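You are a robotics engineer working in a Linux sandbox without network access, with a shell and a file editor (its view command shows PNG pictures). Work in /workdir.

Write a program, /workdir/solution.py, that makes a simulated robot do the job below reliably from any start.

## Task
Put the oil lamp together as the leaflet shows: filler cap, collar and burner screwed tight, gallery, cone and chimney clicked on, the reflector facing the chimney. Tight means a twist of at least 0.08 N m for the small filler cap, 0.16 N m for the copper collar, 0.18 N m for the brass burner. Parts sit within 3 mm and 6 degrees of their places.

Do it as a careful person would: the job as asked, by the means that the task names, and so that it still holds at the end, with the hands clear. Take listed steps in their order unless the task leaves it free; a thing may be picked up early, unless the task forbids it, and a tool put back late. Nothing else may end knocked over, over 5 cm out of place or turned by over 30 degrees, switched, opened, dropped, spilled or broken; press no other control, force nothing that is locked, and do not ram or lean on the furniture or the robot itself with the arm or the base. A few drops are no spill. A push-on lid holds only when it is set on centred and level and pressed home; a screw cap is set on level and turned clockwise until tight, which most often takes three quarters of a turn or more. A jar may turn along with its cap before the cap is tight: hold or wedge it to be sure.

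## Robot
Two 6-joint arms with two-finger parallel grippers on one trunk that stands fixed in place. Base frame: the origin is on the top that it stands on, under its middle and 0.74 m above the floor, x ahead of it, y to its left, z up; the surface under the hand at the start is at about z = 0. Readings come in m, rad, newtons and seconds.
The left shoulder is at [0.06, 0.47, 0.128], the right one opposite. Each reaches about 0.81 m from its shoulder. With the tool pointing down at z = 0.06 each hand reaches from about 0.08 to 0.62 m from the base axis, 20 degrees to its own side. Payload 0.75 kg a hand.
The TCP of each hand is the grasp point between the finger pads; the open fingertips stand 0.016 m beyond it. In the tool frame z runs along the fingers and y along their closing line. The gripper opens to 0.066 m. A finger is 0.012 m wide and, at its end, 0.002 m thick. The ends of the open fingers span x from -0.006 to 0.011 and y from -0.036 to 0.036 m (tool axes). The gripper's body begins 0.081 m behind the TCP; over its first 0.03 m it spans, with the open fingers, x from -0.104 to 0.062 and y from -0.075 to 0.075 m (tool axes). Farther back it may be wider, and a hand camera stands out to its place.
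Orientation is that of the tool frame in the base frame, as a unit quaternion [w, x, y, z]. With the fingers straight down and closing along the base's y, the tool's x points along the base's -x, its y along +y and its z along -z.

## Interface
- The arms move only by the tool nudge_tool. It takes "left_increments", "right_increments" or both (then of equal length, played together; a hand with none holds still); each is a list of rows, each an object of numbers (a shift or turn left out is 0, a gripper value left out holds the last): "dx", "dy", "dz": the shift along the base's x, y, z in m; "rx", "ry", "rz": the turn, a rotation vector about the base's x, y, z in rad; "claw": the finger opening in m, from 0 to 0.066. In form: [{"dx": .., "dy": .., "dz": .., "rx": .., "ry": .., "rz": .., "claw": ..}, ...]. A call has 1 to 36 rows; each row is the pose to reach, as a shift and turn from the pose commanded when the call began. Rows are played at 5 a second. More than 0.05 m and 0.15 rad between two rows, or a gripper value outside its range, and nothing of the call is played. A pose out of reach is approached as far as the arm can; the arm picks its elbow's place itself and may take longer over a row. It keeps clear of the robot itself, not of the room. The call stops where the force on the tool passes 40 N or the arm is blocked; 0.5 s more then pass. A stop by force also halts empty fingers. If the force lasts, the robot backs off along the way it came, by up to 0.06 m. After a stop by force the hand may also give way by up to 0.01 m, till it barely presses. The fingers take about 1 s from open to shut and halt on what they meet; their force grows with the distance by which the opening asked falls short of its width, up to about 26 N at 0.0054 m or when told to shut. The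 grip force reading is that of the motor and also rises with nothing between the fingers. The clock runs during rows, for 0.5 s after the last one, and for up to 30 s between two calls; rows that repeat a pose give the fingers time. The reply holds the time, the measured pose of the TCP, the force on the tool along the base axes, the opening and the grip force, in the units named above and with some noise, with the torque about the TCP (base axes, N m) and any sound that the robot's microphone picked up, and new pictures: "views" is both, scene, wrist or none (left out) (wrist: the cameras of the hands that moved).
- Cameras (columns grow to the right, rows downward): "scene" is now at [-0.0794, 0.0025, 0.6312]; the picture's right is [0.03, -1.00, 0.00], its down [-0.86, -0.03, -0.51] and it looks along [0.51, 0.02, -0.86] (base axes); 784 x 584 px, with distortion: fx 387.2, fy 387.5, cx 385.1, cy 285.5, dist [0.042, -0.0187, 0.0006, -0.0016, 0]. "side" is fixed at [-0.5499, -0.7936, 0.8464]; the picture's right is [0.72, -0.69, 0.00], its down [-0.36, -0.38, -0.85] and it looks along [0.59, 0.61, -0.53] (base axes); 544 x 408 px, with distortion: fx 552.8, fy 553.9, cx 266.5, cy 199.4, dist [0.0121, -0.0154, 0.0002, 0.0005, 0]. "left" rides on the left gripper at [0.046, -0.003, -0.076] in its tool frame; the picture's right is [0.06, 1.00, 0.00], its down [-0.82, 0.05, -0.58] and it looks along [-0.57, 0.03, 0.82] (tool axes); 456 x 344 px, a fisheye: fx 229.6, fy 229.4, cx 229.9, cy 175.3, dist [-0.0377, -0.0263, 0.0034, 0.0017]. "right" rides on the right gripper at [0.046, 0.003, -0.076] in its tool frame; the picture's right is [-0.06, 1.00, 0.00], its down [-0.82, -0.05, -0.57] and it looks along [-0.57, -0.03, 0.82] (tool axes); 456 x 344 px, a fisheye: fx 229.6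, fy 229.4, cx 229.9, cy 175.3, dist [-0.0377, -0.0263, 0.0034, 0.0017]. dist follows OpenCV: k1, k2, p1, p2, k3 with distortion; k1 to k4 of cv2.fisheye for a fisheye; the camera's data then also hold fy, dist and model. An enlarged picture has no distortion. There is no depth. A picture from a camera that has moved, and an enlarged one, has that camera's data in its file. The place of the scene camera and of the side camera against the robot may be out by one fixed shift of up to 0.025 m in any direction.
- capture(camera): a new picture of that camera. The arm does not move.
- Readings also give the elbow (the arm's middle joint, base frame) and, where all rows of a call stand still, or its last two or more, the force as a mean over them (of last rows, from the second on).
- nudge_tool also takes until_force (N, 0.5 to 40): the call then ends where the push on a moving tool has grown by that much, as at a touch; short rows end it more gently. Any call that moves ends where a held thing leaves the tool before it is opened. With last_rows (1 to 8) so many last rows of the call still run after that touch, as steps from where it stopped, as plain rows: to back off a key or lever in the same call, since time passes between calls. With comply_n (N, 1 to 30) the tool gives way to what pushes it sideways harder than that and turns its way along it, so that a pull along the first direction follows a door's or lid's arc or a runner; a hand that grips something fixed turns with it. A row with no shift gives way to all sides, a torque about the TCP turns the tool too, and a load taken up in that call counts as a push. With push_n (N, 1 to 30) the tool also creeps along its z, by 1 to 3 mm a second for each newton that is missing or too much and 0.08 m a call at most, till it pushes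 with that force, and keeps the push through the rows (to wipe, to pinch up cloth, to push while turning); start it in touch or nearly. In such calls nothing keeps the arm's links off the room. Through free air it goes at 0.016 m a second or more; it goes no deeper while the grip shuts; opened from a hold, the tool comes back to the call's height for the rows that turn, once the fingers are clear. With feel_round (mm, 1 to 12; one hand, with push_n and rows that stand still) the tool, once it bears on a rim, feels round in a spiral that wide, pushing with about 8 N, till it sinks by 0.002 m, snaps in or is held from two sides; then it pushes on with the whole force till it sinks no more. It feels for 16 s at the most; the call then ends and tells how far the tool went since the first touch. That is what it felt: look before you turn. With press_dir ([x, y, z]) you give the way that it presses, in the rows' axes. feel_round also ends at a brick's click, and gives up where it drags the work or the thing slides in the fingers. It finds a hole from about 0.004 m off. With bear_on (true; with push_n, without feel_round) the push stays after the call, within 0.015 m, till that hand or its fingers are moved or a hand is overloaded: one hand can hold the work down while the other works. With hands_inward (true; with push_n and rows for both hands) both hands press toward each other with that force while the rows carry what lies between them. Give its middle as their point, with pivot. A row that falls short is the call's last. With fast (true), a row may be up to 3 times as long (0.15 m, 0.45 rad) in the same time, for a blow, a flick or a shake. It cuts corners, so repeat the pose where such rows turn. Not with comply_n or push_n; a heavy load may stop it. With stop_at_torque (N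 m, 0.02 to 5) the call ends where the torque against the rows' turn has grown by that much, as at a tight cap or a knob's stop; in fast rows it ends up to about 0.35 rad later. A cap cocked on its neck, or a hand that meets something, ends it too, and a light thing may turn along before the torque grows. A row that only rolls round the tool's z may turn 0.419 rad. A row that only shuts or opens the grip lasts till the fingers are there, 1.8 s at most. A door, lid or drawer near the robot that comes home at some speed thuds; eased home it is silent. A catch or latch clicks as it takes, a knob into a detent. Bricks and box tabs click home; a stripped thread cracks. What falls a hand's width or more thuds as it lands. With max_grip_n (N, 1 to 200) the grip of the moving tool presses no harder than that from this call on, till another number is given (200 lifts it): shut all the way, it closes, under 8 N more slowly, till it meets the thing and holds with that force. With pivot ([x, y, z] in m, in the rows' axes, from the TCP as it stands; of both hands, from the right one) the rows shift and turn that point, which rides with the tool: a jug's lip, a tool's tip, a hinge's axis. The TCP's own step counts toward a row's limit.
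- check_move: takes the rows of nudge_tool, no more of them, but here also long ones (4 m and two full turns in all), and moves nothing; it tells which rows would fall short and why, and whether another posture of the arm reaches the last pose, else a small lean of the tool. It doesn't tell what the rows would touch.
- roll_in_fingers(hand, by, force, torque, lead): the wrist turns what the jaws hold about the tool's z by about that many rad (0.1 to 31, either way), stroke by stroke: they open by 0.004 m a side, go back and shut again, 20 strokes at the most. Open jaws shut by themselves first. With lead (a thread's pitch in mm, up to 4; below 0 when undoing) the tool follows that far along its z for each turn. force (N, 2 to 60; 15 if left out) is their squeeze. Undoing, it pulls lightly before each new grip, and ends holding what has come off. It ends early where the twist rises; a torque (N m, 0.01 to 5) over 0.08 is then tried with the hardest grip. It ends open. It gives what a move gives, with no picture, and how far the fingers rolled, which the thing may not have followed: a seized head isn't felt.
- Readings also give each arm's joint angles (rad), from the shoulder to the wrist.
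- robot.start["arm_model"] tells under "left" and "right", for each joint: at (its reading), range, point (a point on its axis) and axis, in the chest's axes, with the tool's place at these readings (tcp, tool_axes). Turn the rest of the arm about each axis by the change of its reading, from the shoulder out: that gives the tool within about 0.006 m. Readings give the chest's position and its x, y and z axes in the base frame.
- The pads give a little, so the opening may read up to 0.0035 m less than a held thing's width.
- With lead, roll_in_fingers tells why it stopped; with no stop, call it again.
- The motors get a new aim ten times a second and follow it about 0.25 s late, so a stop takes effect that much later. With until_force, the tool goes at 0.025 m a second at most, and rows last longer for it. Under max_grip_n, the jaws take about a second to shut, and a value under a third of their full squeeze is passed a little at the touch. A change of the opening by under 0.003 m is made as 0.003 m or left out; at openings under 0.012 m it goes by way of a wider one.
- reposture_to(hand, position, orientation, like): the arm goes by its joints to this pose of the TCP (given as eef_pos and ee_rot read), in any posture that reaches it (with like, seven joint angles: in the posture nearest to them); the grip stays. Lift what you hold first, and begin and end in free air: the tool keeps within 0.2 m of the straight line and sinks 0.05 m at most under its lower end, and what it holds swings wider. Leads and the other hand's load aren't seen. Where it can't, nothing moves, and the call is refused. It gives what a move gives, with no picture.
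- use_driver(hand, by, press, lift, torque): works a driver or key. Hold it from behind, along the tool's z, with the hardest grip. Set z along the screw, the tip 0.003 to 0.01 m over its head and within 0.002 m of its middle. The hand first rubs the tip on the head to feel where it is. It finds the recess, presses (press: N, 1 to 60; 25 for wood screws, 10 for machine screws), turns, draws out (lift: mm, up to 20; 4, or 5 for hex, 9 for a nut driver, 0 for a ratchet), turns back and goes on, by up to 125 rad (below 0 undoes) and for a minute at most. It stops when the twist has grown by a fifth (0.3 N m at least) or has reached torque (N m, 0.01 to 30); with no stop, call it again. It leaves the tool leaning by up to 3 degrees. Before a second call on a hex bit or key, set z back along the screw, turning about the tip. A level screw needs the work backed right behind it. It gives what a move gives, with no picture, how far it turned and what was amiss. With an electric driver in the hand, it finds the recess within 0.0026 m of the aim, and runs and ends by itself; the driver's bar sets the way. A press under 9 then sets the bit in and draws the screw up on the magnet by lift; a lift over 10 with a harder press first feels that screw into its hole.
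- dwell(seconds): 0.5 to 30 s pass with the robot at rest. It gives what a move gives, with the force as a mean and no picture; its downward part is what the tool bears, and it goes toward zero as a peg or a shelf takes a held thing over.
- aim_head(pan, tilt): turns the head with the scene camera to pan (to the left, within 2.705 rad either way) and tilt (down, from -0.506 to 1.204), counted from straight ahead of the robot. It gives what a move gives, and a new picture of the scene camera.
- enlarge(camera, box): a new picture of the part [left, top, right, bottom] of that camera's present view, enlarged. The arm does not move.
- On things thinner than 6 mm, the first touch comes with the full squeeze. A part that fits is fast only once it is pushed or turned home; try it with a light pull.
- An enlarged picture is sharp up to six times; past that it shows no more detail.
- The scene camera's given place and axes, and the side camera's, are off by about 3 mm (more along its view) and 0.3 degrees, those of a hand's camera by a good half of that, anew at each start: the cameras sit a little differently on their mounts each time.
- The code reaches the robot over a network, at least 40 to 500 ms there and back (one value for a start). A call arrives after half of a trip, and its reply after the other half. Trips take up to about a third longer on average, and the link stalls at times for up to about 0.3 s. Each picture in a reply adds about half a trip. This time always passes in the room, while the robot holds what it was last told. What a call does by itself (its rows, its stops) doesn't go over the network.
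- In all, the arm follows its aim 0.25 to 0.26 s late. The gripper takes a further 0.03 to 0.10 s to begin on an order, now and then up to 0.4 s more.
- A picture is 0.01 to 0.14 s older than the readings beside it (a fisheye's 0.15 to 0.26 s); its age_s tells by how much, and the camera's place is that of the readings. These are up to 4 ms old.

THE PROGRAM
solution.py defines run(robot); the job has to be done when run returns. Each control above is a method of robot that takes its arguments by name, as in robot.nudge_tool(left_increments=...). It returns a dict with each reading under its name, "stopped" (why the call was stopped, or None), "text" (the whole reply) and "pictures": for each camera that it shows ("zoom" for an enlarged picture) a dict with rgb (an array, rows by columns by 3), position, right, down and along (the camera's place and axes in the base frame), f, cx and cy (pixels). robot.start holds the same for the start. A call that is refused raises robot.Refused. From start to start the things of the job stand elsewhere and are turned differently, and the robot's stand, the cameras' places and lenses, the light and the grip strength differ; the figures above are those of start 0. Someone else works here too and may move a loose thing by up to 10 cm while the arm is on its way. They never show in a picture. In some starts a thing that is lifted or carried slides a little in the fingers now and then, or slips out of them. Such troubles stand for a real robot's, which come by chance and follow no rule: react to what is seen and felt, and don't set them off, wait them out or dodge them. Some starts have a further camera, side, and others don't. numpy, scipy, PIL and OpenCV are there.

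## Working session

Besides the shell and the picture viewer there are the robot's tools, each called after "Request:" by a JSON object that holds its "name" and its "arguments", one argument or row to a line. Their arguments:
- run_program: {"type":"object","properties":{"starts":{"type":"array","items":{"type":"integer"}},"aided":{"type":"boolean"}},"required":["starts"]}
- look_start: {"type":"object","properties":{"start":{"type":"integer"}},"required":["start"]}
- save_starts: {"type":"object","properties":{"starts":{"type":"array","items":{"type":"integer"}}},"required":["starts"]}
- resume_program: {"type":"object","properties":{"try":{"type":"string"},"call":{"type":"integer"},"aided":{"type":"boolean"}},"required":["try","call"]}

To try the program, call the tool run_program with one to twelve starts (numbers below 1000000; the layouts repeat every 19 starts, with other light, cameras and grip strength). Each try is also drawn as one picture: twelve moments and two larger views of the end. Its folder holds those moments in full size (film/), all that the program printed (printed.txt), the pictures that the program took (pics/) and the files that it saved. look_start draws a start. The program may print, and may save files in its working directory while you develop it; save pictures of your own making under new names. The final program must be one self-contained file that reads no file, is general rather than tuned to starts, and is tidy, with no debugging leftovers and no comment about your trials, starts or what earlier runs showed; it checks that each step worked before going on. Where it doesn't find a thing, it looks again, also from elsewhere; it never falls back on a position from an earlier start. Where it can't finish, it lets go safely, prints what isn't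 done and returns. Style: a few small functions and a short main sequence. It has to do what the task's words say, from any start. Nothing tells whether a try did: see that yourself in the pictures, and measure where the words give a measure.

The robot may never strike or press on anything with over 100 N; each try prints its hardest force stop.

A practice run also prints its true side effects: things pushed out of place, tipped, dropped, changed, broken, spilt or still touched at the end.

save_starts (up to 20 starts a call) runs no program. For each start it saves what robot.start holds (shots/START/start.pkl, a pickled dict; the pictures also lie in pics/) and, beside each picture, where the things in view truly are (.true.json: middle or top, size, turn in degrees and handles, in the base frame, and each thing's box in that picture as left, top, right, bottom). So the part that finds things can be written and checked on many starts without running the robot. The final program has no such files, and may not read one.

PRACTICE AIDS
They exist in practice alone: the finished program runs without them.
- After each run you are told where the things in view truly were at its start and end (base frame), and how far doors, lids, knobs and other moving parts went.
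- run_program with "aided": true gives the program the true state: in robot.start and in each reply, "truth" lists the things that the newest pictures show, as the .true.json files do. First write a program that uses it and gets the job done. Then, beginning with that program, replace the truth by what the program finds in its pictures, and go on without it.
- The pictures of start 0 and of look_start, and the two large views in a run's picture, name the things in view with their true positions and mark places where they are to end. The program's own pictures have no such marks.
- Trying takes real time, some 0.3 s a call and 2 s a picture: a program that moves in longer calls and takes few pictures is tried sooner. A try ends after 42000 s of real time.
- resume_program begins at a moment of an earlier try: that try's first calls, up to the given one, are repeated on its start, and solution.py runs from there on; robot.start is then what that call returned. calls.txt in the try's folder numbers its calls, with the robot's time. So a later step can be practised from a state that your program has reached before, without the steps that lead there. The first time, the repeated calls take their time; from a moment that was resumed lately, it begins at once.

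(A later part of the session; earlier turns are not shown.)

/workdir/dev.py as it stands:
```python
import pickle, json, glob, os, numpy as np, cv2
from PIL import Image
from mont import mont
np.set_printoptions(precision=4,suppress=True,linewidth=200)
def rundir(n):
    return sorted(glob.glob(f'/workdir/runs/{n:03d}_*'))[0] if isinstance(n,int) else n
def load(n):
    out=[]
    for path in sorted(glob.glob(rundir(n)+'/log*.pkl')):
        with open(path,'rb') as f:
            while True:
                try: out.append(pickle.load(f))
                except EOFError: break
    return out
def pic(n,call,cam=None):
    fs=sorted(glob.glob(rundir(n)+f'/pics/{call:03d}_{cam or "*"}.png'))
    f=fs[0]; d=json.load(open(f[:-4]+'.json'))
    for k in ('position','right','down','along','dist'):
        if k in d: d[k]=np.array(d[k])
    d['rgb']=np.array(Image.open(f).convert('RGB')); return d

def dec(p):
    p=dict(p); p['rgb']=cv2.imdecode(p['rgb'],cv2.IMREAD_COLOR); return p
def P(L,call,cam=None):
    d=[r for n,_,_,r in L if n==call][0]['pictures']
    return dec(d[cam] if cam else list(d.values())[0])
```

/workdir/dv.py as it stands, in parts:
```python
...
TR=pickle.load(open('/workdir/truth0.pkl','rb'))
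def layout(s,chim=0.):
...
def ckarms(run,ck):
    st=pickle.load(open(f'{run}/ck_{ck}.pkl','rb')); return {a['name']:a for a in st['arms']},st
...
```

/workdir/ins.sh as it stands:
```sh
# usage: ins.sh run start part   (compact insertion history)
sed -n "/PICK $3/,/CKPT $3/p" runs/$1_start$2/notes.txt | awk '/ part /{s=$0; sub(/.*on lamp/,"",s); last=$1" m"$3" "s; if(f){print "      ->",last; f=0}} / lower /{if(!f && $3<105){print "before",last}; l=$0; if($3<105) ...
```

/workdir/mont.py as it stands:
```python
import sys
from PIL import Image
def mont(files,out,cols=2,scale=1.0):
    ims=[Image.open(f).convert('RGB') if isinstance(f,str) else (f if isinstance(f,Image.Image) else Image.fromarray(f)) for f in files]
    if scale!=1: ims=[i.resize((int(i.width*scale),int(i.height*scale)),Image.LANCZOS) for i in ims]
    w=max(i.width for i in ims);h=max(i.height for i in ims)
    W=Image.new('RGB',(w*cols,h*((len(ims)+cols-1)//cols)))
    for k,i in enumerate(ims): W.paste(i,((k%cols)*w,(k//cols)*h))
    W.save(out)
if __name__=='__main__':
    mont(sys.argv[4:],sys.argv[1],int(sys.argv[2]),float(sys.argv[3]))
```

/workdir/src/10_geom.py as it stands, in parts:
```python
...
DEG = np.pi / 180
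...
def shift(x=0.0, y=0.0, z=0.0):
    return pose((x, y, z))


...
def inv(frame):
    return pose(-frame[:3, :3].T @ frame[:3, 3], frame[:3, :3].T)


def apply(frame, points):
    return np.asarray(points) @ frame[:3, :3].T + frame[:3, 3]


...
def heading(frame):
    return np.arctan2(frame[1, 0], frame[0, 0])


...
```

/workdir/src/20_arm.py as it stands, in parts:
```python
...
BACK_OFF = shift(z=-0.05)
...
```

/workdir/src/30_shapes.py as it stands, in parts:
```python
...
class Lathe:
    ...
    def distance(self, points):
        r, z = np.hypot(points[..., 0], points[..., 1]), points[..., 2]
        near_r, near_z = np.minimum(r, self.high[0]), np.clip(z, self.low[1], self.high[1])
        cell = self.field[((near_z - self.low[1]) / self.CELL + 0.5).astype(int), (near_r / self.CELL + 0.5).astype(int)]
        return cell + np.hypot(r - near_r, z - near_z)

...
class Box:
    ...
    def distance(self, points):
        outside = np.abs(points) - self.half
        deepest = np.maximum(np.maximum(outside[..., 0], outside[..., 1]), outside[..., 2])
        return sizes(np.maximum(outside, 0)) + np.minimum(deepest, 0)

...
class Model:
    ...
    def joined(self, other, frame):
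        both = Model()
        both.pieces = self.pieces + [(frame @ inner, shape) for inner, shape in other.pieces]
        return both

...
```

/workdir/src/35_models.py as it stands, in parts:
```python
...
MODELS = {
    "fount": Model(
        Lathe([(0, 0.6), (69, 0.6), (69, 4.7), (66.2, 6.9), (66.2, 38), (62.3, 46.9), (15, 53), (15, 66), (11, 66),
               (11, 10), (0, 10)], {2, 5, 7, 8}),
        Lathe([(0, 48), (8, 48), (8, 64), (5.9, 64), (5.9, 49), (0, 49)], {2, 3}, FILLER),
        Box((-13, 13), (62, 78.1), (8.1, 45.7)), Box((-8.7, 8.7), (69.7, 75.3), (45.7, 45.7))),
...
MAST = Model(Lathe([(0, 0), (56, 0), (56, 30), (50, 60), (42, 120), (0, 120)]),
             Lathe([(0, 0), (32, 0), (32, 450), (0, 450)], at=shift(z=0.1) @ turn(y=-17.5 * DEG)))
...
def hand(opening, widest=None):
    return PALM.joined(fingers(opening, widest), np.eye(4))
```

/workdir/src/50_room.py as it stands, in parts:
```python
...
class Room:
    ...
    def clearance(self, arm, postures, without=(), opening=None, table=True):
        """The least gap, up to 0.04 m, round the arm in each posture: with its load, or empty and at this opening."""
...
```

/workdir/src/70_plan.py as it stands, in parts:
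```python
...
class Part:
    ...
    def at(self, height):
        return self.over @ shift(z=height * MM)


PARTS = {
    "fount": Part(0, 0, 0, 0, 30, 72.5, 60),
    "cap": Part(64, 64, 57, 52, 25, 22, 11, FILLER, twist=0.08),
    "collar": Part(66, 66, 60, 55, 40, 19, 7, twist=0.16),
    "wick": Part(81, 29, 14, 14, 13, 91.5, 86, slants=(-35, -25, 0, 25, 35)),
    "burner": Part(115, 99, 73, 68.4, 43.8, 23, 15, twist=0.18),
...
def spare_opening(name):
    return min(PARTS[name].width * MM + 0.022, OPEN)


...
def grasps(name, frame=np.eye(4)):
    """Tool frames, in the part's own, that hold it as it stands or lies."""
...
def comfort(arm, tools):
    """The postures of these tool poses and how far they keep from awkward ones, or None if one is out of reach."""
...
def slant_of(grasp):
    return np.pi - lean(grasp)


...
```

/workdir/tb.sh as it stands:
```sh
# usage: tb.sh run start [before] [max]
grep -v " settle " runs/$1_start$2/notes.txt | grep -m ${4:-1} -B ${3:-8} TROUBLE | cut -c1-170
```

Request:
{"name": "run_program", "arguments": {
  "starts": [52,56,29,30,32,34,35,36]
}}

```text
start 52: the program ran to its end; ended at 1770 s after 746 calls; force stops 0; side effects: none; picture: runs/050_start52/film.png
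truly, at the start (base frame, m): lamp fount middle [0.341, 0.011, 0.033], turned 149.0 degrees; lamp wick middle [0.4, 0.285, 0.056], turned -85.0 degrees; tin reflector middle [0.399, 0.211, 0.097], turned -85.0 degrees; small filler cap middle [0.193, 0.297, 0.01], turned -101.0 degrees; copper collar middle [0.284, 0.232, 0.013], turned -150.0 degrees; brass burner middle [0.404, -0.286, 0.017], turned 169.0 degrees; pronged gallery middle [0.189, -0.065, 0.007], turned -76.0 degrees; flame cone middle [0.439, -0.21, 0.016], turned -143.0 degrees; glass chimney middle [0.254, -0.311, 0.034], turned 92.0 degrees; wick holder middle [0.404, 0.239, 0.023], turned -85.0 degrees; leaflet middle [0.617, -0.012, 0.133], turned -90.0 degrees
truly, at the end (base frame, m): lamp fount middle [0.301, 0.005, 0.033], turned -44.0 degrees; lamp wick middle [0.298, 0.002, 0.064], turned -5.0 degrees; tin reflector middle [0.344, 0.048, 0.106], turned -43.0 degrees; small filler cap middle [0.252, 0.026, 0.062], turned -105.0 degrees; copper collar middle [0.298, 0.002, 0.068], turned -153.0 degrees; brass burner middle [0.292, 0.0, 0.085], turned -161.0 degrees; pronged gallery middle [0.298, 0.002, 0.099], turned -19.0 degrees; flame cone middle [0.298, 0.002, 0.111], turned -145.0 degrees; glass chimney middle [0.298, 0.002, 0.17], turned 178.0 degrees; wick holder middle [0.408, 0.24, 0.023], turned -83.0 degrees
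cone: the cone is not where it was
The lamp is put together.

start 56: the program ran to its end; ended at 1833 s after 877 calls; force stops 0; side effects: none; picture: runs/050_start56/film.png
truly, at the start (base frame, m): lamp fount middle [0.339, -0.062, 0.033], turned 90.0 degrees; lamp wick middle [0.36, 0.167, 0.056], turned -97.0 degrees; tin reflector middle [0.344, 0.094, 0.097], turned -97.0 degrees; small filler cap middle [0.219, -0.069, 0.01], turned 153.0 degrees; copper collar middle [0.113, 0.034, 0.013], turned -30.0 degrees; brass burner middle [0.257, -0.331, 0.017], turned -85.0 degrees; pronged gallery middle [0.246, -0.212, 0.007], turned 113.0 degrees; flame cone middle [0.39, -0.341, 0.016], turned 91.0 degrees; glass chimney middle [0.056, -0.249, 0.034], turned -159.0 degrees; wick holder middle [0.355, 0.121, 0.023], turned -97.0 degrees; leaflet middle [0.586, -0.046, 0.133], turned -93.0 degrees
truly, at the end (base frame, m): lamp fount middle [0.201, 0.032, 0.033], turned -57.0 degrees; lamp wick middle [0.198, 0.03, 0.063], turned 175.0 degrees; tin reflector middle [0.252, 0.064, 0.106], turned -57.0 degrees; small filler cap middle [0.158, 0.064, 0.062], turned 156.0 degrees; copper collar middle [0.197, 0.03, 0.068], turned 18.0 degrees; brass burner middle [0.197, 0.024, 0.085], turned -90.0 degrees; pronged gallery middle [0.197, 0.03, 0.099], turned 134.0 degrees; flame cone middle [0.197, 0.03, 0.111], turned 141.0 degrees; glass chimney middle [0.197, 0.03, 0.17], turned -97.0 degrees
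collar: no hand can take the collar
collar: no hand can take the collar
cone: the cone is not where it was
The lamp is put together.

start 29: the program ran to its end; ended at 1601 s after 770 calls; force stops 0; side effects: none; picture: runs/050_start29/film.png
truly, at the start (base frame, m): lamp fount middle [0.247, 0.004, 0.033], turned -60.0 degrees; lamp wick middle [0.298, 0.302, 0.056], turned -100.0 degrees; tin reflector middle [0.278, 0.23, 0.097], turned -100.0 degrees; small filler cap middle [0.054, 0.309, 0.01], turned 0.0 degrees; copper collar middle [0.111, 0.171, 0.013], turned 125.0 degrees; brass burner middle [0.079, -0.182, 0.017], turned -37.0 degrees; pronged gallery middle [0.181, -0.176, 0.007], turned 125.0 degrees; flame cone middle [0.151, -0.294, 0.016], turned 128.0 degrees; glass chimney middle [0.354, -0.219, 0.031], turned -108.0 degrees; leaflet middle [0.497, 0.129, 0.133], turned -101.0 degrees; wick holder middle [0.29, 0.256, 0.023], turned -100.0 degrees
truly, at the end (base frame, m): lamp fount middle [0.235, 0.008, 0.033], turned -42.0 degrees; lamp wick middle [0.233, 0.004, 0.063], turned -61.0 degrees; tin reflector middle [0.276, 0.052, 0.106], turned -42.0 degrees; small filler cap middle [0.186, 0.027, 0.062], turned -20.0 degrees; copper collar middle [0.232, 0.004, 0.068], turned 142.0 degrees; brass burner middle [0.234, -0.001, 0.085], turned -69.0 degrees; pronged gallery middle [0.232, 0.004, 0.099], turned 149.0 degrees; flame cone middle [0.232, 0.004, 0.111], turned 148.0 degrees; glass chimney middle [0.232, 0.004, 0.17], turned -60.0 degrees; wick holder middle [0.289, 0.256, 0.023], turned -100.0 degrees; leaflet middle [0.48, -0.781, 0.133], turned 0.0 degrees
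The lamp is put together.

start 30: the program ran to its end; ended at 1611 s after 759 calls; force stops 0; side effects: none; picture: runs/050_start30/film.png
truly, at the start (base frame, m): lamp fount middle [0.26, -0.036, 0.033], turned -40.0 degrees; lamp wick middle [0.281, 0.294, 0.056], turned -90.0 degrees; tin reflector middle [0.274, 0.22, 0.097], turned -90.0 degrees; small filler cap middle [0.129, 0.054, 0.01], turned -78.0 degrees; copper collar middle [0.181, 0.237, 0.013], turned 47.0 degrees; brass burner middle [0.248, -0.224, 0.017], turned 128.0 degrees; pronged gallery middle [0.126, -0.332, 0.007], turned -157.0 degrees; flame cone middle [0.113, -0.089, 0.016], turned 127.0 degrees; glass chimney middle [0.408, -0.323, 0.031], turned -92.0 degrees; leaflet middle [0.565, 0.062, 0.133], turned -72.0 degrees; wick holder middle [0.281, 0.248, 0.023], turned -90.0 degrees
truly, at the end (base frame, m): lamp fount middle [0.243, -0.01, 0.033], turned -53.0 degrees; lamp wick middle [0.24, -0.012, 0.063], turned -19.0 degrees; tin reflector middle [0.291, 0.026, 0.106], turned -53.0 degrees; small filler cap middle [0.198, 0.019, 0.062], turned -70.0 degrees; copper collar middle [0.24, -0.013, 0.068], turned 118.0 degrees; brass burner middle [0.239, -0.007, 0.085], turned 93.0 degrees; pronged gallery middle [0.24, -0.013, 0.099], turned -132.0 degrees; flame cone middle [0.24, -0.013, 0.111], turned 135.0 degrees; glass chimney middle [0.24, -0.013, 0.17], turned -53.0 degrees; wick holder middle [0.281, 0.248, 0.023], turned -90.0 degrees
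The lamp is put together.

start 32: the program ran to its end; ended at 1534 s after 755 calls; force stops 0; side effects: none; picture: runs/050_start32/film.png
truly, at the start (base frame, m): lamp fount middle [0.147, -0.036, 0.033], turned -83.0 degrees; lamp wick middle [0.224, 0.311, 0.056], turned -91.0 degrees; tin reflector middle [0.215, 0.237, 0.097], turned -91.0 degrees; small filler cap middle [0.17, 0.147, 0.01], turned 13.0 degrees; copper collar middle [0.345, 0.083, 0.013], turned 59.0 degrees; brass burner middle [0.294, -0.029, 0.017], turned -127.0 degrees; pronged gallery middle [0.302, -0.113, 0.007], turned 0.0 degrees; flame cone middle [0.072, -0.179, 0.016], turned 106.0 degrees; glass chimney middle [0.166, -0.271, 0.034], turned 179.0 degrees; leaflet middle [0.51, -0.071, 0.133], turned -95.0 degrees; wick holder middle [0.223, 0.265, 0.023], turned -91.0 degrees
truly, at the end (base frame, m): lamp fount middle [0.157, -0.038, 0.033], turned -39.0 degrees; lamp wick middle [0.154, -0.041, 0.063], turned -92.0 degrees; tin reflector middle [0.195, 0.009, 0.106], turned -39.0 degrees; small filler cap middle [0.107, -0.021, 0.062], turned 55.0 degrees; copper collar middle [0.154, -0.042, 0.068], turned 34.0 degrees; brass burner middle [0.153, -0.047, 0.085], turned -103.0 degrees; pronged gallery middle [0.154, -0.042, 0.099], turned 36.0 degrees; flame cone middle [0.154, -0.042, 0.111], turned 94.0 degrees; glass chimney middle [0.154, -0.042, 0.17], turned -131.0 degrees; wick holder middle [0.223, 0.265, 0.023], turned -91.0 degrees; leaflet middle [0.43, -0.831, 0.133], turned 0.0 degrees
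The lamp is put together.

start 34: the program ran to its end; ended at 1801 s after 860 calls; force stops 0; side effects: none; picture: runs/050_start34/film.png
truly, at the start (base frame, m): lamp fount middle [0.326, 0.13, 0.033], turned 69.0 degrees; lamp wick middle [0.291, 0.367, 0.056], turned -65.0 degrees; tin reflector middle [0.316, 0.297, 0.097], turned -65.0 degrees; small filler cap middle [0.367, -0.023, 0.01], turned -141.0 degrees; copper collar middle [0.006, 0.235, 0.013], turned 110.0 degrees; brass burner middle [0.28, -0.042, 0.017], turned 76.0 degrees; pronged gallery middle [0.143, -0.205, 0.007], turned -143.0 degrees; flame cone middle [0.293, -0.218, 0.016], turned -70.0 degrees; glass chimney middle [0.394, -0.181, 0.031], turned 35.0 degrees; wick holder middle [0.31, 0.325, 0.023], turned -65.0 degrees; leaflet middle [0.573, 0.029, 0.133], turned -98.0 degrees
truly, at the end (base frame, m): lamp fount middle [0.165, 0.038, 0.033], turned -58.0 degrees; lamp wick middle [0.161, 0.036, 0.064], turned -166.0 degrees; tin reflector middle [0.216, 0.07, 0.106], turned -58.0 degrees; small filler cap middle [0.123, 0.071, 0.062], turned -138.0 degrees; copper collar middle [0.161, 0.036, 0.068], turned 132.0 degrees; brass burner middle [0.166, 0.04, 0.085], turned 42.0 degrees; pronged gallery middle [0.161, 0.036, 0.099], turned -141.0 degrees; flame cone middle [0.161, 0.036, 0.111], turned -36.0 degrees; glass chimney middle [0.161, 0.036, 0.17], turned 40.0 degrees; wick holder middle [0.31, 0.324, 0.023], turned -65.0 degrees; leaflet middle [0.48, -0.731, 0.133], turned 0.0 degrees
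The lamp is put together.

start 35: the program ran to its end; ended at 2302 s after 962 calls; force stops 0; side effects: none; picture: runs/050_start35/film.png
truly, at the start (base frame, m): lamp fount middle [0.195, -0.048, 0.033], turned -44.0 degrees; lamp wick middle [0.292, 0.394, 0.056], turned -123.0 degrees; tin reflector middle [0.246, 0.335, 0.097], turned -123.0 degrees; small filler cap middle [0.005, 0.293, 0.01], turned -122.0 degrees; copper collar middle [0.242, 0.198, 0.013], turned 140.0 degrees; brass burner middle [0.366, 0.067, 0.017], turned 141.0 degrees; pronged gallery middle [0.385, -0.219, 0.007], turned 115.0 degrees; flame cone middle [0.05, 0.168, 0.016], turned 131.0 degrees; glass chimney middle [0.132, -0.272, 0.034], turned -157.0 degrees; leaflet middle [0.537, 0.054, 0.133], turned -88.0 degrees; wick holder middle [0.267, 0.355, 0.023], turned -123.0 degrees
truly, at the end (base frame, m): lamp fount middle [0.189, -0.031, 0.033], turned -57.0 degrees; lamp wick middle [0.186, -0.034, 0.064], turned -77.0 degrees; tin reflector middle [0.24, 0.001, 0.106], turned -57.0 degrees; small filler cap middle [0.147, 0.001, 0.062], turned -99.0 degrees; copper collar middle [0.186, -0.033, 0.068], turned 121.0 degrees; brass burner middle [0.182, -0.029, 0.086], turned 128.0 degrees; pronged gallery middle [0.186, -0.033, 0.099], turned 159.0 degrees; flame cone middle [0.186, -0.033, 0.111], turned 135.0 degrees; glass chimney middle [0.186, -0.033, 0.17], turned -42.0 degrees; wick holder middle [0.267, 0.355, 0.023], turned -123.0 degrees; leaflet middle [0.43, -0.731, 0.133], turned 0.0 degrees
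chimney: the chimney does not go in
The lamp is put together.

start 36: the program ran to its end; ended at 1968 s after 961 calls; force stops 0; side effects: none; picture: runs/050_start36/film.png
truly, at the start (base frame, m): lamp fount middle [0.28, 0.024, 0.033], turned -75.0 degrees; lamp wick middle [0.307, 0.312, 0.056], turned -77.0 degrees; tin reflector middle [0.317, 0.238, 0.097], turned -77.0 degrees; small filler cap middle [0.515, 0.232, 0.01], turned 41.0 degrees; copper collar middle [0.172, 0.224, 0.013], turned 97.0 degrees; brass burner middle [0.344, -0.126, 0.017], turned 121.0 degrees; pronged gallery middle [0.103, -0.145, 0.007], turned 96.0 degrees; flame cone middle [0.42, -0.084, 0.016], turned 36.0 degrees; glass chimney middle [0.33, -0.263, 0.031], turned -142.0 degrees; wick holder middle [0.318, 0.266, 0.023], turned -77.0 degrees; leaflet middle [0.585, -0.051, 0.133], turned -97.0 degrees
truly, at the end (base frame, m): lamp fount middle [0.248, 0.015, 0.033], turned -47.0 degrees; lamp wick middle [0.245, 0.012, 0.064], turned -74.0 degrees; tin reflector middle [0.292, 0.056, 0.106], turned -47.0 degrees; small filler cap middle [0.2, 0.039, 0.062], turned 54.0 degrees; copper collar middle [0.245, 0.012, 0.068], turned 72.0 degrees; brass burner middle [0.243, 0.017, 0.085], turned 108.0 degrees; pronged gallery middle [0.245, 0.012, 0.099], turned 73.0 degrees; flame cone middle [0.245, 0.012, 0.111], turned 46.0 degrees; glass chimney middle [0.245, 0.012, 0.17], turned -64.0 degrees; wick holder middle [0.316, 0.266, 0.023], turned -77.0 degrees
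chimney: the chimney does not go in
The lamp is put together.
```

```bash
cd /workdir; for s in 52 56 29 30 32 34 35 36; do f=runs/050_start$s/notes.txt; echo "$s snaps $(grep -c snap $f) heard: $(grep -o "'heard': '[a-z ,]*'" $f | sort | uniq -c | tr -s ' \n' ' ') seats $(grep SEAT $f | awk '{printf "%s ",$4}') watches $(for p in cap collar wick burner gallery cone chimney reflector; do echo -n "$(sed -n "/PICK $p/,/CKPT $p/p" $f | grep -c ' part ') "; done)"; done; for s in 35 36 34; do echo == $s; grep -A40 "PICK chimney" runs/050_start$s/notes.txt | grep "PICK\|HOLD\|LOOKOUTS"| sed 's/np.float64//g'; sh ins.sh 050 $s chimney | paste -sd' ' | sed 's/before/\n/g'; done; sh tb.sh 050 56 14 1
```

```text
52 snaps 3 heard:  3 'heard': 'snap'  seats -0.8889 0.1493 -0.1209  watches 5 4 5 4 4 4 4 5 
56 snaps 3 heard:  3 'heard': 'snap'  seats -1.0116 0.002 -0.512  watches 4 4 6 5 6 4 13 6 
29 snaps 3 heard:  3 'heard': 'snap'  seats -0.8567 -0.6339 -1.2709  watches 4 4 6 4 4 4 5 5 
30 snaps 3 heard:  3 'heard': 'snap'  seats -1.5379 0.0304 -0.2709  watches 5 4 5 5 4 5 4 5 
32 snaps 3 heard:  3 'heard': 'snap'  seats -0.2631 0.5943 0.2377  watches 4 4 5 8 4 4 6 4 
34 snaps 3 heard:  3 'heard': 'snap'  seats -1.0332 0.4002 0.159  watches 4 4 20 4 5 4 5 4 
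35 snaps 3 heard:  3 'heard': 'snap'  seats -0.5609 0.5731 0.355  watches 4 4 5 5 5 4 31 4 
36 snaps 3 heard:  3 'heard': 'snap'  seats -0.966 0.4458 -0.403  watches 4 4 6 5 4 5 32 4 
== 35
#635 PICK chimney right 110.0
#645 HOLD 0.7759 [ 0.74 -0.68  0.62 -0.04 -0.45 -0.18]
#647 LOOKOUTS 291 [((-1.01), 129), ((-0.97), 37)]

 #681 m0.6208 [ 0.47 -0.15 109.94] 1.0041  -> #688 m0.6397 [ 0.3 -0.78 104.32] 2.1028 
 #694 m0.679 [ 0.27 0.53 109.29] 0.3275  -> #701 m0.6304 [ 0.29 2.34 105.37] 2.8748 
 #726 m0.6679 [ 1.72 0.56 109.78] 1.3148  -> #733 m0.6431 [ 0.51 0.25 104.45] 2.8464 
 #742 m0.6199 [ -0.49 -0.09 107.94] 0.1005  -> #748 m0.5857 [ -0.3 0. 105.47] 1.2022 
 #757 m0.6057 [ 0.02 -0.16 109.46] 0.3597  -> #764 m0.6234 [ 0.35 -0.23 105.86] 1.3376 
 #770 m0.6086 [ -0.08 -0.47 107.88] 0.1501  -> #776 m0.596 [ 0.16 -0.21 105.63] 1.2407 
 #785 m0.615 [ -0.45 -0.6 108.67] 1.1135  -> #792 m0.6075 [ 0.02 0.12 105.42] 1.2343 
 #801 m0.6215 [ 0.11 -0.42 108.92] 0.1033  -> #808 m0.5892 [ -0.09 0.19 105.48] 1.0511 #808 TROUBLE chimney the chimney does not go in 
 #850 m0.7036 [ 0.42 -0.24 109.78] 0.23  -> #857 m0.5709 [ 1.03 0.75 105.21] 1.1846 
 #863 m0.6685 [ -0.37 -0.08 108.45] 1.4772  -> #869 m0.5907 [ 0.6 0.1 105.58] 0.6102 
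 #878 m0.6339 [ 0.12 0.06 108.66] 0.4371  -> #885 m0.6077 [ 0.11 0.39 97.28] 0.0847 #890 press slant 0.0 #900 !! {'heard': 'snap'}
== 36
#621 PICK chimney right 65.0
#632 HOLD 0.8037 [-0.23 -0.46 -0.    0.1  -0.    0.19]
#634 LOOKOUTS 246 [((-1.0), 41), ((-0.92), 132)]

 #665 m0.6474 [ -0.5 -0.18 110.11] 0.5013  -> #672 m0.6319 [ -2.84 0.29 104.21] 1.0283 
 #697 m0.6325 [ -1.56 -1.1 109.9 ] 1.4902  -> #704 m0.5717 [ -1.42 -0.03 104.49] 0.6925 
 #718 m0.6004 [ -0.41 0.64 109.6 ] 0.5344  -> #725 m0.5459 [ -2.07 -0.45 104.62] 1.2738 
 #741 m0.5694 [ 0.58 -0.44 108.79] 0.804  -> #748 m0.6088 [ -1.93 0.33 104.83] 0.279 
 #769 m0.5813 [ 1.03 0.44 109.85] 1.6085  -> #776 m0.669 [ -2.53 -0.12 104.73] 0.3089 
 #785 m0.6313 [ 0.13 -0.4 109.69] 0.5619  -> #792 m0.636 [ -0.43 -0.09 103.97] 0.7592 
 #810 m0.6527 [ 0.09 0.04 108.59] 0.3875  -> #817 m0.5868 [ -0.29 -0.53 104.26] 0.9429 
 #831 m0.6575 [ -0.34 0.09 108.88] 0.2083  -> #838 m0.6244 [ -2.14 0.37 104.01] 0.7046 #838 TROUBLE chimney the chimney does not go in 
 #879 m0.6507 [ -0.13 -0.16 110.4 ] 0.1241  -> #886 m0.6558 [-0.33 0.81 97.05] 0.0761 #891 press slant 10.0 #902 !! {'heard': 'snap'}
== 34
#737 PICK chimney left 65.0
#747 HOLD 0.7027 [-0.79  0.7   1.27 -0.16 -0.25 -0.35]
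#749 LOOKOUTS 277 [((-0.91), -50), ((-1.05), -142)]

 #777 m0.6894 [ 0.22 -0.37 110.02] 0.073  -> #784 m0.7307 [-0.11 0.07 96.6 ] 0.6754 #789 press slant 0.0 #801 !! {'heard': 'snap'}
#183 twisted p [158.89  52.59  72.49] F [1.1 0.8 2.8] M [0.03 0.   0.01] op 0.0229 q6 2.318
#188 locate cap 0.78 [ 0.64  0.03  0.59 -0.12 -0.35  0.01]
#189 locate fount 0.8391 [-3.    0.7   0.07  0.27 -0.49  9.05]
#189 SEAT cap -1.0116
#193   seen fount 0.8324 True [203.6   28.54   0.25] -44.0062 0.0453 [243]
#194   seen holder 0.7641 True [349.45 120.02   0.38] -97.0711 0.2415 [225]
#195   seen chimney 0.8811 True [ 117.63 -225.01   47.2 ] 20.486 99.924 [109]
#196   seen gallery 0.7301 True [ 239.74 -213.92    0.06] 0.0073 0.0253 [75]
#197   seen burner 0.937 True [ 249.55 -326.97   -0.26] -84.8654 0.1767 [187]
#198   seen collar 0.8537 True [106.65  33.04   0.14] -0.02 0.0808 [130]
#199   seen cone 0.9431 True [ 383.54 -343.94    0.08] 0.004 0.0445 [67]
#199 missing []
#200 in place cap 0.79 [-0.01 -0.03 -0.23  0.08  0.36  0.05]
#200 CKPT cap
#200 TROUBLE collar no hand can take the collar
```

```bash
cd /workdir && python mont.py /tmp/m.png 1 0.95 runs/050_start35/k776_watch.jpg runs/050_start36/k792_watch.jpg; grep -v " settle " runs/050_start35/notes.txt | awk -F'[# ]' '$2>=765 && $2<=785' | tr -s ' '; grep -v " settle " runs/050_start36/notes.txt | awk -F'[# ]' '$2>=778 && $2<=817' | tr -s ' '
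```

```text
#767 lamp left 0.7702 [ 0.34 0.06 -0.27 -0.06 0.03 0.03]
#770 lamp left 0.7369 [ 0.6 -1.45 0.19 -0.13 -0.26 0.04]
#770 part 0.6086 moved [ 1.18 0.51 -0.4 -0.26 -0.11 0.33] on lamp [ -0.08 -0.47 107.88] 0.1501
#771 lower 93.5 [ 0.08 -0.85 104.7 ] [ 0.1 -0.2 15.2]
#773 lamp left 0.7515 [ 0.35 -1.47 0.05 -0.1 -0.24 -0. ]
#776 lamp left 0.7843 [ 1.09 0.32 -0.24 0.01 -0.05 0. ]
#776 part 0.596 moved [-0.97 -0.56 0.18 -0.34 0.15 -0.13] on lamp [ 0.16 -0.21 105.63] 1.2407
#782 lamp left 0.7852 [ 1.13 0.15 -0.25 -0.05 -0.04 0.05]
#785 lamp left 0.7518 [ 0.12 -1.16 -0.38 -0.05 -0.27 -0.02]
#785 part 0.615 moved [ 1.28 0.42 0.43 -0.51 -1.18 0.1 ] on lamp [ -0.45 -0.6 108.67] 1.1135
#782 lamp left 0.7949 [ 0.48 -0.52 -0.12 -0.07 0. -0.01]
#785 lamp left 0.7619 [ 0.43 -0.52 0.54 -0.14 -0.21 -0.06]
#785 part 0.6313 moved [-0.33 0.17 0.37 -0.24 -0.51 0.31] on lamp [ 0.13 -0.4 109.69] 0.5619
#786 lower 101.5966 [ -0.52 0.28 104.03] [ 1.3 -1.4 2.2]
#787 lower 93.5 [ -2.12 0.18 103.59] [ 3.3 -0.7 9.5]
#789 lamp left 0.7919 [ 0.18 -0.64 0.1 -0.14 -0.24 -0.09]
#792 lamp left 0.7906 [ 0.4 -0.32 0.14 -0.06 -0.11 -0.11]
#792 part 0.636 moved [-0.21 -0.19 -1.73 -0.17 -0.49 -0.09] on lamp [ -0.43 -0.09 103.97] 0.7592
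#798 lamp left 0.797 [ 0.53 -0.44 -0.01 -0. -0.12 -0.14]
#801 lamp left 0.7748 [ 0.36 -0.61 0.65 -0.13 -0.19 -0.07]
#801 part 0.5652 moved [0.35 0.06 0.74 0. 0.67 0.09] on lamp [ -0.88 0.32 108.46] 0.7589
#807 lamp left 0.7631 [ 0.19 -0.55 -0.1 -0.08 -0.19 -0.06]
#810 lamp left 0.7892 [ 0.55 -0.51 -0.07 -0.03 -0.2 -0.13]
#810 part 0.6527 moved [-0.09 -0.32 0.62 -0.04 0.4 -0.04] on lamp [ 0.09 0.04 108.59] 0.3875
#811 lower 101.044 [ -1.7 -0.96 104.08] [1.9 0.7 3.5]
#812 lower 93.5 [ -3.95 -0.66 104.09] [ 0.1 -1.6 9. ]
#814 lamp left 0.7882 [ 0.29 -1.03 0.03 0.14 -0.25 -0.33]
#817 lamp left 0.7688 [-0.14 -1.07 0.17 -0.14 -0.13 -0.03]
#817 part 0.5868 moved [-1.03 0.35 -3.51 -0.26 -2.42 0.05] on lamp [ -0.29 -0.53 104.26] 0.9429
```

View /tmp/m.png

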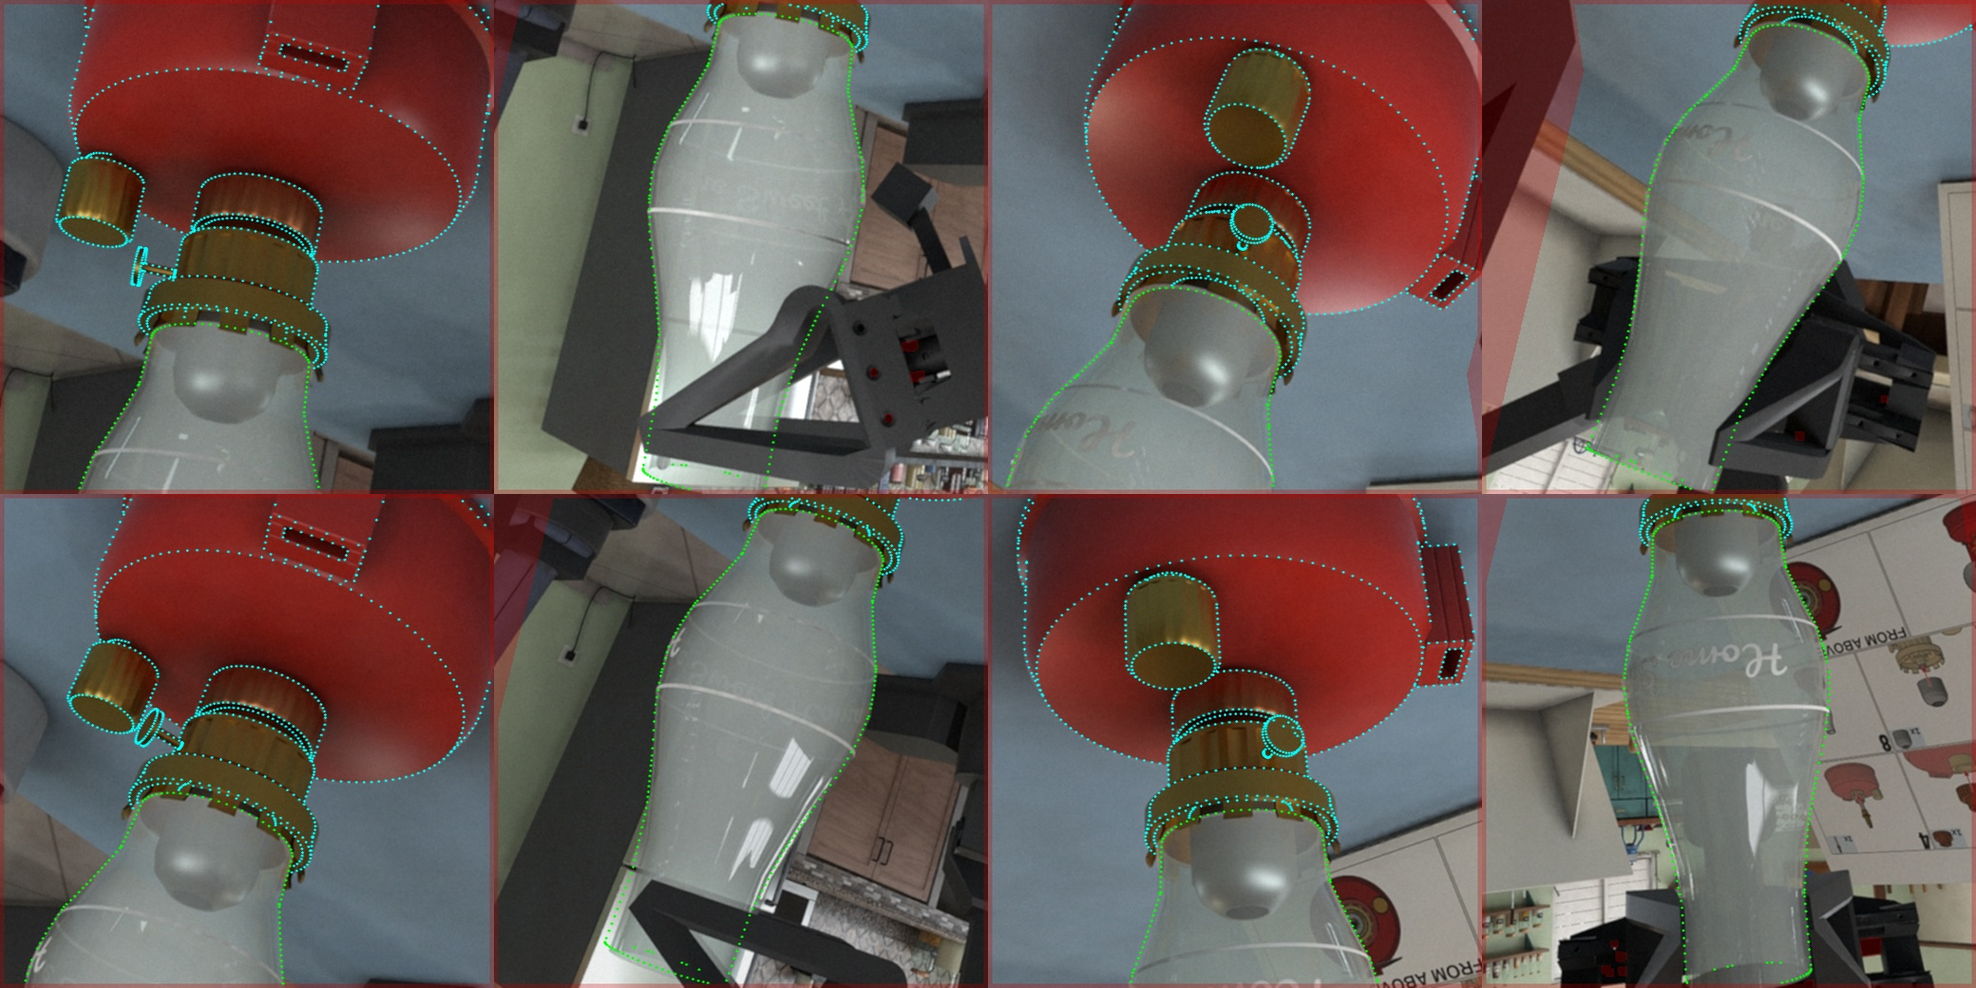

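```bash
cd /workdir && sed -n '/PICK wick/,/CKPT wick/p' runs/050_start34/notes.txt | grep " part \|lower\|PICK\|HOLD" | tr -s ' ' | sed 's/moved.*on lamp//' | cut -c1-80 | paste - - | head -30; cat > t22.py <<'E'
from dv import *
A,st=ckarms('runs/050_start56','cap')
room=layout(18); room.places=st['room']['places']; room.lamp=room.lamp.joined(MODELS['cap'],PARTS['cap'].at(52))
f=room.places['collar']
for arm in room.arms:
  res=[]
  for g in grasps('collar',f):
    t=f@g; c=comfort(arm,[t@BACK_OFF,t,shift(z=.05)@t])
    if c:
        H=hand(spare_opening('collar')).skin
        res.append((round(room.clearance(arm,c[0],('collar',),spare_opening('collar'),table=False).min()*1e3,1),round(slant_of(g)/DEG),round(heading(t)/DEG),'lamp',round(room.lamp.distance(apply(inv(room.places['fount'])@t,H)).min()*1e3,1),'mast',round(MAST.distance(apply(t,H)).min()*1e3,1)))
  for r in sorted(res)[::-1][:4]: print(arm.name,*r)
E
python t22.py
```

```text
#354 PICK wick left 35.0	#363 HOLD 0.7647 [-0.54 -0.36 -0.53 0.08 -0.7 0.06]
#370 part 0.747  [ -0.64 -1.88 111.88] 0.211	#375 part 0.5766  [ 0.42 -0.73 90.46] 1.4473
#376 lower 77.3452 [-0.62 -0.73 78.03] [ 0.8 -1.4 2.3]	#377 lower 64.2302 [-0.46 -0.69 65.98] [ 0.6 -1.4 1.8]
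#378 lower 51.1151 [-0.08 -1.06 52.58] [ 1.2 -0.9 1.1]	#379 lower 38.0 [-0.79 -0.5 39.68] [0.1 0.6 2. ]
#385 part 0.8062  [-0.6 1.71 32.74] 0.4192	#390 part 0.7973  [-1.16 0.98 31.41] 0.7034
#396 part 0.7273  [-0.57 -0.32 32.16] 0.639	#397 lower 21.579 [-0.2 -1.83 26.48] [-1.9 3.4 7.4]
#398 lower 11.0 [-1.82 -4.87 22.84] [-0.7 2. 14.6]	#402 part 0.75  [-3.53 1.02 27.46] 4.3696
#410 part 0.8322  [-0.92 0.14 34.92] 1.5282	#415 part 0.8054  [-0.47 -0.45 33.82] 0.4532
#416 lower 22.4098 [-0.81 -1.77 26.45] [ 2.2 0.1 13.2]	#417 lower 11.0 [-0.55 -4.03 21.4 ] [ 0.8 4.1 18. ]
#421 part 0.7474  [-0.28 -1.16 27.41] 0.9852	#428 part 0.7588  [-0.57 -0.63 33.14] 0.657
#433 part 0.7457  [-0.02 0.42 32.67] 0.0733	#434 lower 21.8361 [-0.38 -0.28 27.18] [ 1.6 2.7 10.2]
#435 lower 11.0 [ 0.21 -1.68 26.93] [ 1.6 6.2 24. ]	#439 part 0.8061  [ 1.69 -1.96 27.11] 1.2584
#447 part 0.7431  [-0.03 -0.05 32.98] 0.293	#448 lower 21.9884 [-0.87 -0.64 26.87] [ 2.1 -0.7 13.3]
#449 lower 11.0 [-0.01 -1.96 26.52] [ 1.1 4.8 23.7]	#453 part 0.8034  [ 1.65 -3.19 27.49] 2.0487
#460 part 0.7742  [-0.79 -0.51 34.05] 0.8664	#465 part 0.7286  [-0.18 -1.31 32.98] 0.7218
#473 part 0.7696  [ 0.41 1.03 33.88] 0.202	#474 lower 22.4396 [ 0.18 0.09 27.37] [ 2.5 -1.3 13.6]
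#475 lower 11.0 [ 0.55 -0.75 26.48] [ 1. 5.2 22.3]	#479 part 0.8198  [ 4.32 -4.49 27.99] 3.4735
#487 part 0.713  [ 0.73 -0.09 33.77] 0.3613	#488 lower 22.3875 [ 0.3 -0.21 22.41] [ 0.6 -1.5 1.8]
#489 lower 11.0 [-0.24 -0.6 14.76] [ 1. -1.1 8.7]	#493 part 0.8168  [-0.35 -0.1 13.95] 0.8749
left 4.8 0 -165 lamp 5.3 mast 4.8
left 4.3 0 180 lamp 10.0 mast 4.3
left 1.3 12 180 lamp 1.3 mast 19.5
left 0.5 0 165 lamp 0.5 mast 11.8
right 4.8 0 -165 lamp 5.3 mast 4.8
right 4.3 0 180 lamp 10.0 mast 4.3
right 1.3 12 180 lamp 1.3 mast 19.5
right 0.5 0 165 lamp 0.5 mast 11.8
```

```bash
cd /workdir && cat > t23.py <<'E'
from dv import *
for n in TR[0]:
    c=np.array([TR[s][n]['centre'][:2]+[TR[s][n]['yaw']] for s in range(19) if n in TR[s]])
    print(n,len(c),c.min(0),c.max(0),'r',np.hypot(*c[:,:2].T).min().round(2),np.hypot(*c[:,:2].T).max().round(2))
for s in range(19):
    room=layout(s); P_=room.places; names=[n for n in P_ if n not in('wick','reflector','chimney')]
    d=sorted((MODELS[a].distance(apply(inv(P_[a])@P_[b],MODELS[b].skin),1).min(),a,b) for a,b in combinations(names,2))
    lf=apply(inv(P_['leaflet']),P_['fount'][:3,3]); lh=apply(inv(P_['leaflet']),P_['holder'][:3,3])
    print(s,[(int(x*1e3),a[:4],b[:4]) for x,a,b in d[:3]],'f',lf[:2],'h',lh[:2], round(np.degrees(np.arctan2(P_['holder'][1,3],P_['holder'][0,3]))), round(heading(P_['holder'])/DEG))
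E
python t23.py
```

```text
fount 19 [   0.15   -0.08 -129.  ] [  0.38   0.13 149.  ] r 0.15 0.38
wick 19 [   0.18    0.17 -123.  ] [  0.4    0.39 -52.  ] r 0.35 0.53
reflector 19 [   0.2     0.09 -123.  ] [  0.41   0.34 -52.  ] r 0.31 0.5
cap 19 [   0.01   -0.07 -141.  ] [  0.52   0.35 170.  ] r 0.08 0.56
collar 19 [   0.01    0.03 -175.  ] [  0.46   0.41 140.  ] r 0.12 0.56
burner 19 [  -0.     -0.33 -132.  ] [  0.41   0.15 169.  ] r 0.12 0.51
gallery 19 [   0.07   -0.37 -157.  ] [  0.43   0.01 153.  ] r 0.18 0.52
cone 19 [   0.05   -0.34 -158.  ] [  0.47   0.17 168.  ] r 0.14 0.52
chimney 19 [   0.06   -0.34 -170.  ] [  0.42  -0.12 179.  ] r 0.26 0.53
leaflet 19 [   0.49   -0.13 -101.  ] [  0.64   0.13 -71.  ] r 0.51 0.64
holder 19 [   0.2     0.12 -123.  ] [  0.4    0.35 -52.  ] r 0.33 0.51
0 [(43, 'cap', 'burn'), (45, 'cone', 'leaf'), (47, 'cap', 'coll')] f [ 0.04 -0.18] h [-0.34 -0.2 ] 57 -66
1 [(35, 'burn', 'gall'), (38, 'coll', 'hold'), (49, 'hold', 'leaf')] f [ 0.06 -0.24] h [-0.15 -0.1 ] 43 -80
2 [(50, 'hold', 'leaf'), (76, 'gall', 'cone'), (80, 'burn', 'gall')] f [-0.11 -0.21] h [-0.32 -0.07] 46 -82
3 [(31, 'cap', 'coll'), (40, 'coll', 'hold'), (54, 'foun', 'hold')] f [-0.04 -0.25] h [-0.24 -0.22] 29 -90
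4 [(31, 'cap', 'hold'), (63, 'foun', 'coll'), (75, 'foun', 'cone')] f [-0.05 -0.18] h [-0.29 -0.23] 47 -121
5 [(52, 'coll', 'leaf'), (59, 'cone', 'leaf'), (65, 'coll', 'hold')] f [ 0.06 -0.23] h [-0.18 -0.23] 52 -52
6 [(46, 'leaf', 'hold'), (56, 'burn', 'gall'), (61, 'gall', 'cone')] f [-0.11 -0.17] h [-0.34 -0.03] 42 -96
7 [(48, 'coll', 'leaf'), (53, 'cap', 'hold'), (67, 'cone', 'leaf')] f [ 0.06 -0.18] h [-0.17 -0.23] 38 -95
8 [(38, 'coll', 'hold'), (46, 'burn', 'cone'), (65, 'foun', 'hold')] f [ 0.   -0.18] h [-0.21 -0.21] 26 -84
9 [(62, 'cap', 'coll'), (64, 'gall', 'cone'), (74, 'foun', 'hold')] f [-0.08 -0.19] h [-0.3  -0.14] 38 -73
10 [(47, 'burn', 'gall'), (63, 'foun', 'leaf'), (77, 'gall', 'cone')] f [ 0.17 -0.13] h [-0.09 -0.13] 41 -100
11 [(44, 'coll', 'hold'), (67, 'foun', 'cone'), (77, 'foun', 'cap')] f [-0.   -0.23] h [-0.27 -0.11] 41 -90
12 [(59, 'gall', 'cone'), (75, 'foun', 'coll'), (103, 'foun', 'leaf')] f [-0.03 -0.17] h [-0.27 -0.27] 43 -106
13 [(29, 'burn', 'gall'), (31, 'cap', 'hold'), (48, 'foun', 'burn')] f [-0.   -0.28] h [-0.31 -0.22] 50 -91
14 [(45, 'burn', 'cone'), (64, 'coll', 'hold'), (69, 'cone', 'leaf')] f [-0.03 -0.18] h [-0.25 -0.12] 31 -85
15 [(44, 'foun', 'hold'), (54, 'cap', 'burn'), (74, 'foun', 'cap')] f [-0.06 -0.16] h [-0.26 -0.21] 46 -65
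16 [(53, 'coll', 'hold'), (56, 'burn', 'leaf'), (60, 'gall', 'leaf')] f [ 0.09 -0.26] h [-0.31 -0.17] 53 -123
17 [(48, 'cap', 'leaf'), (49, 'burn', 'cone'), (50, 'cone', 'leaf')] f [-0.04 -0.22] h [-0.28 -0.21] 40 -77
18 [(34, 'foun', 'cap'), (37, 'foun', 'hold'), (68, 'burn', 'gall')] f [ 0.03 -0.15] h [-0.15 -0.15] 19 -97
```

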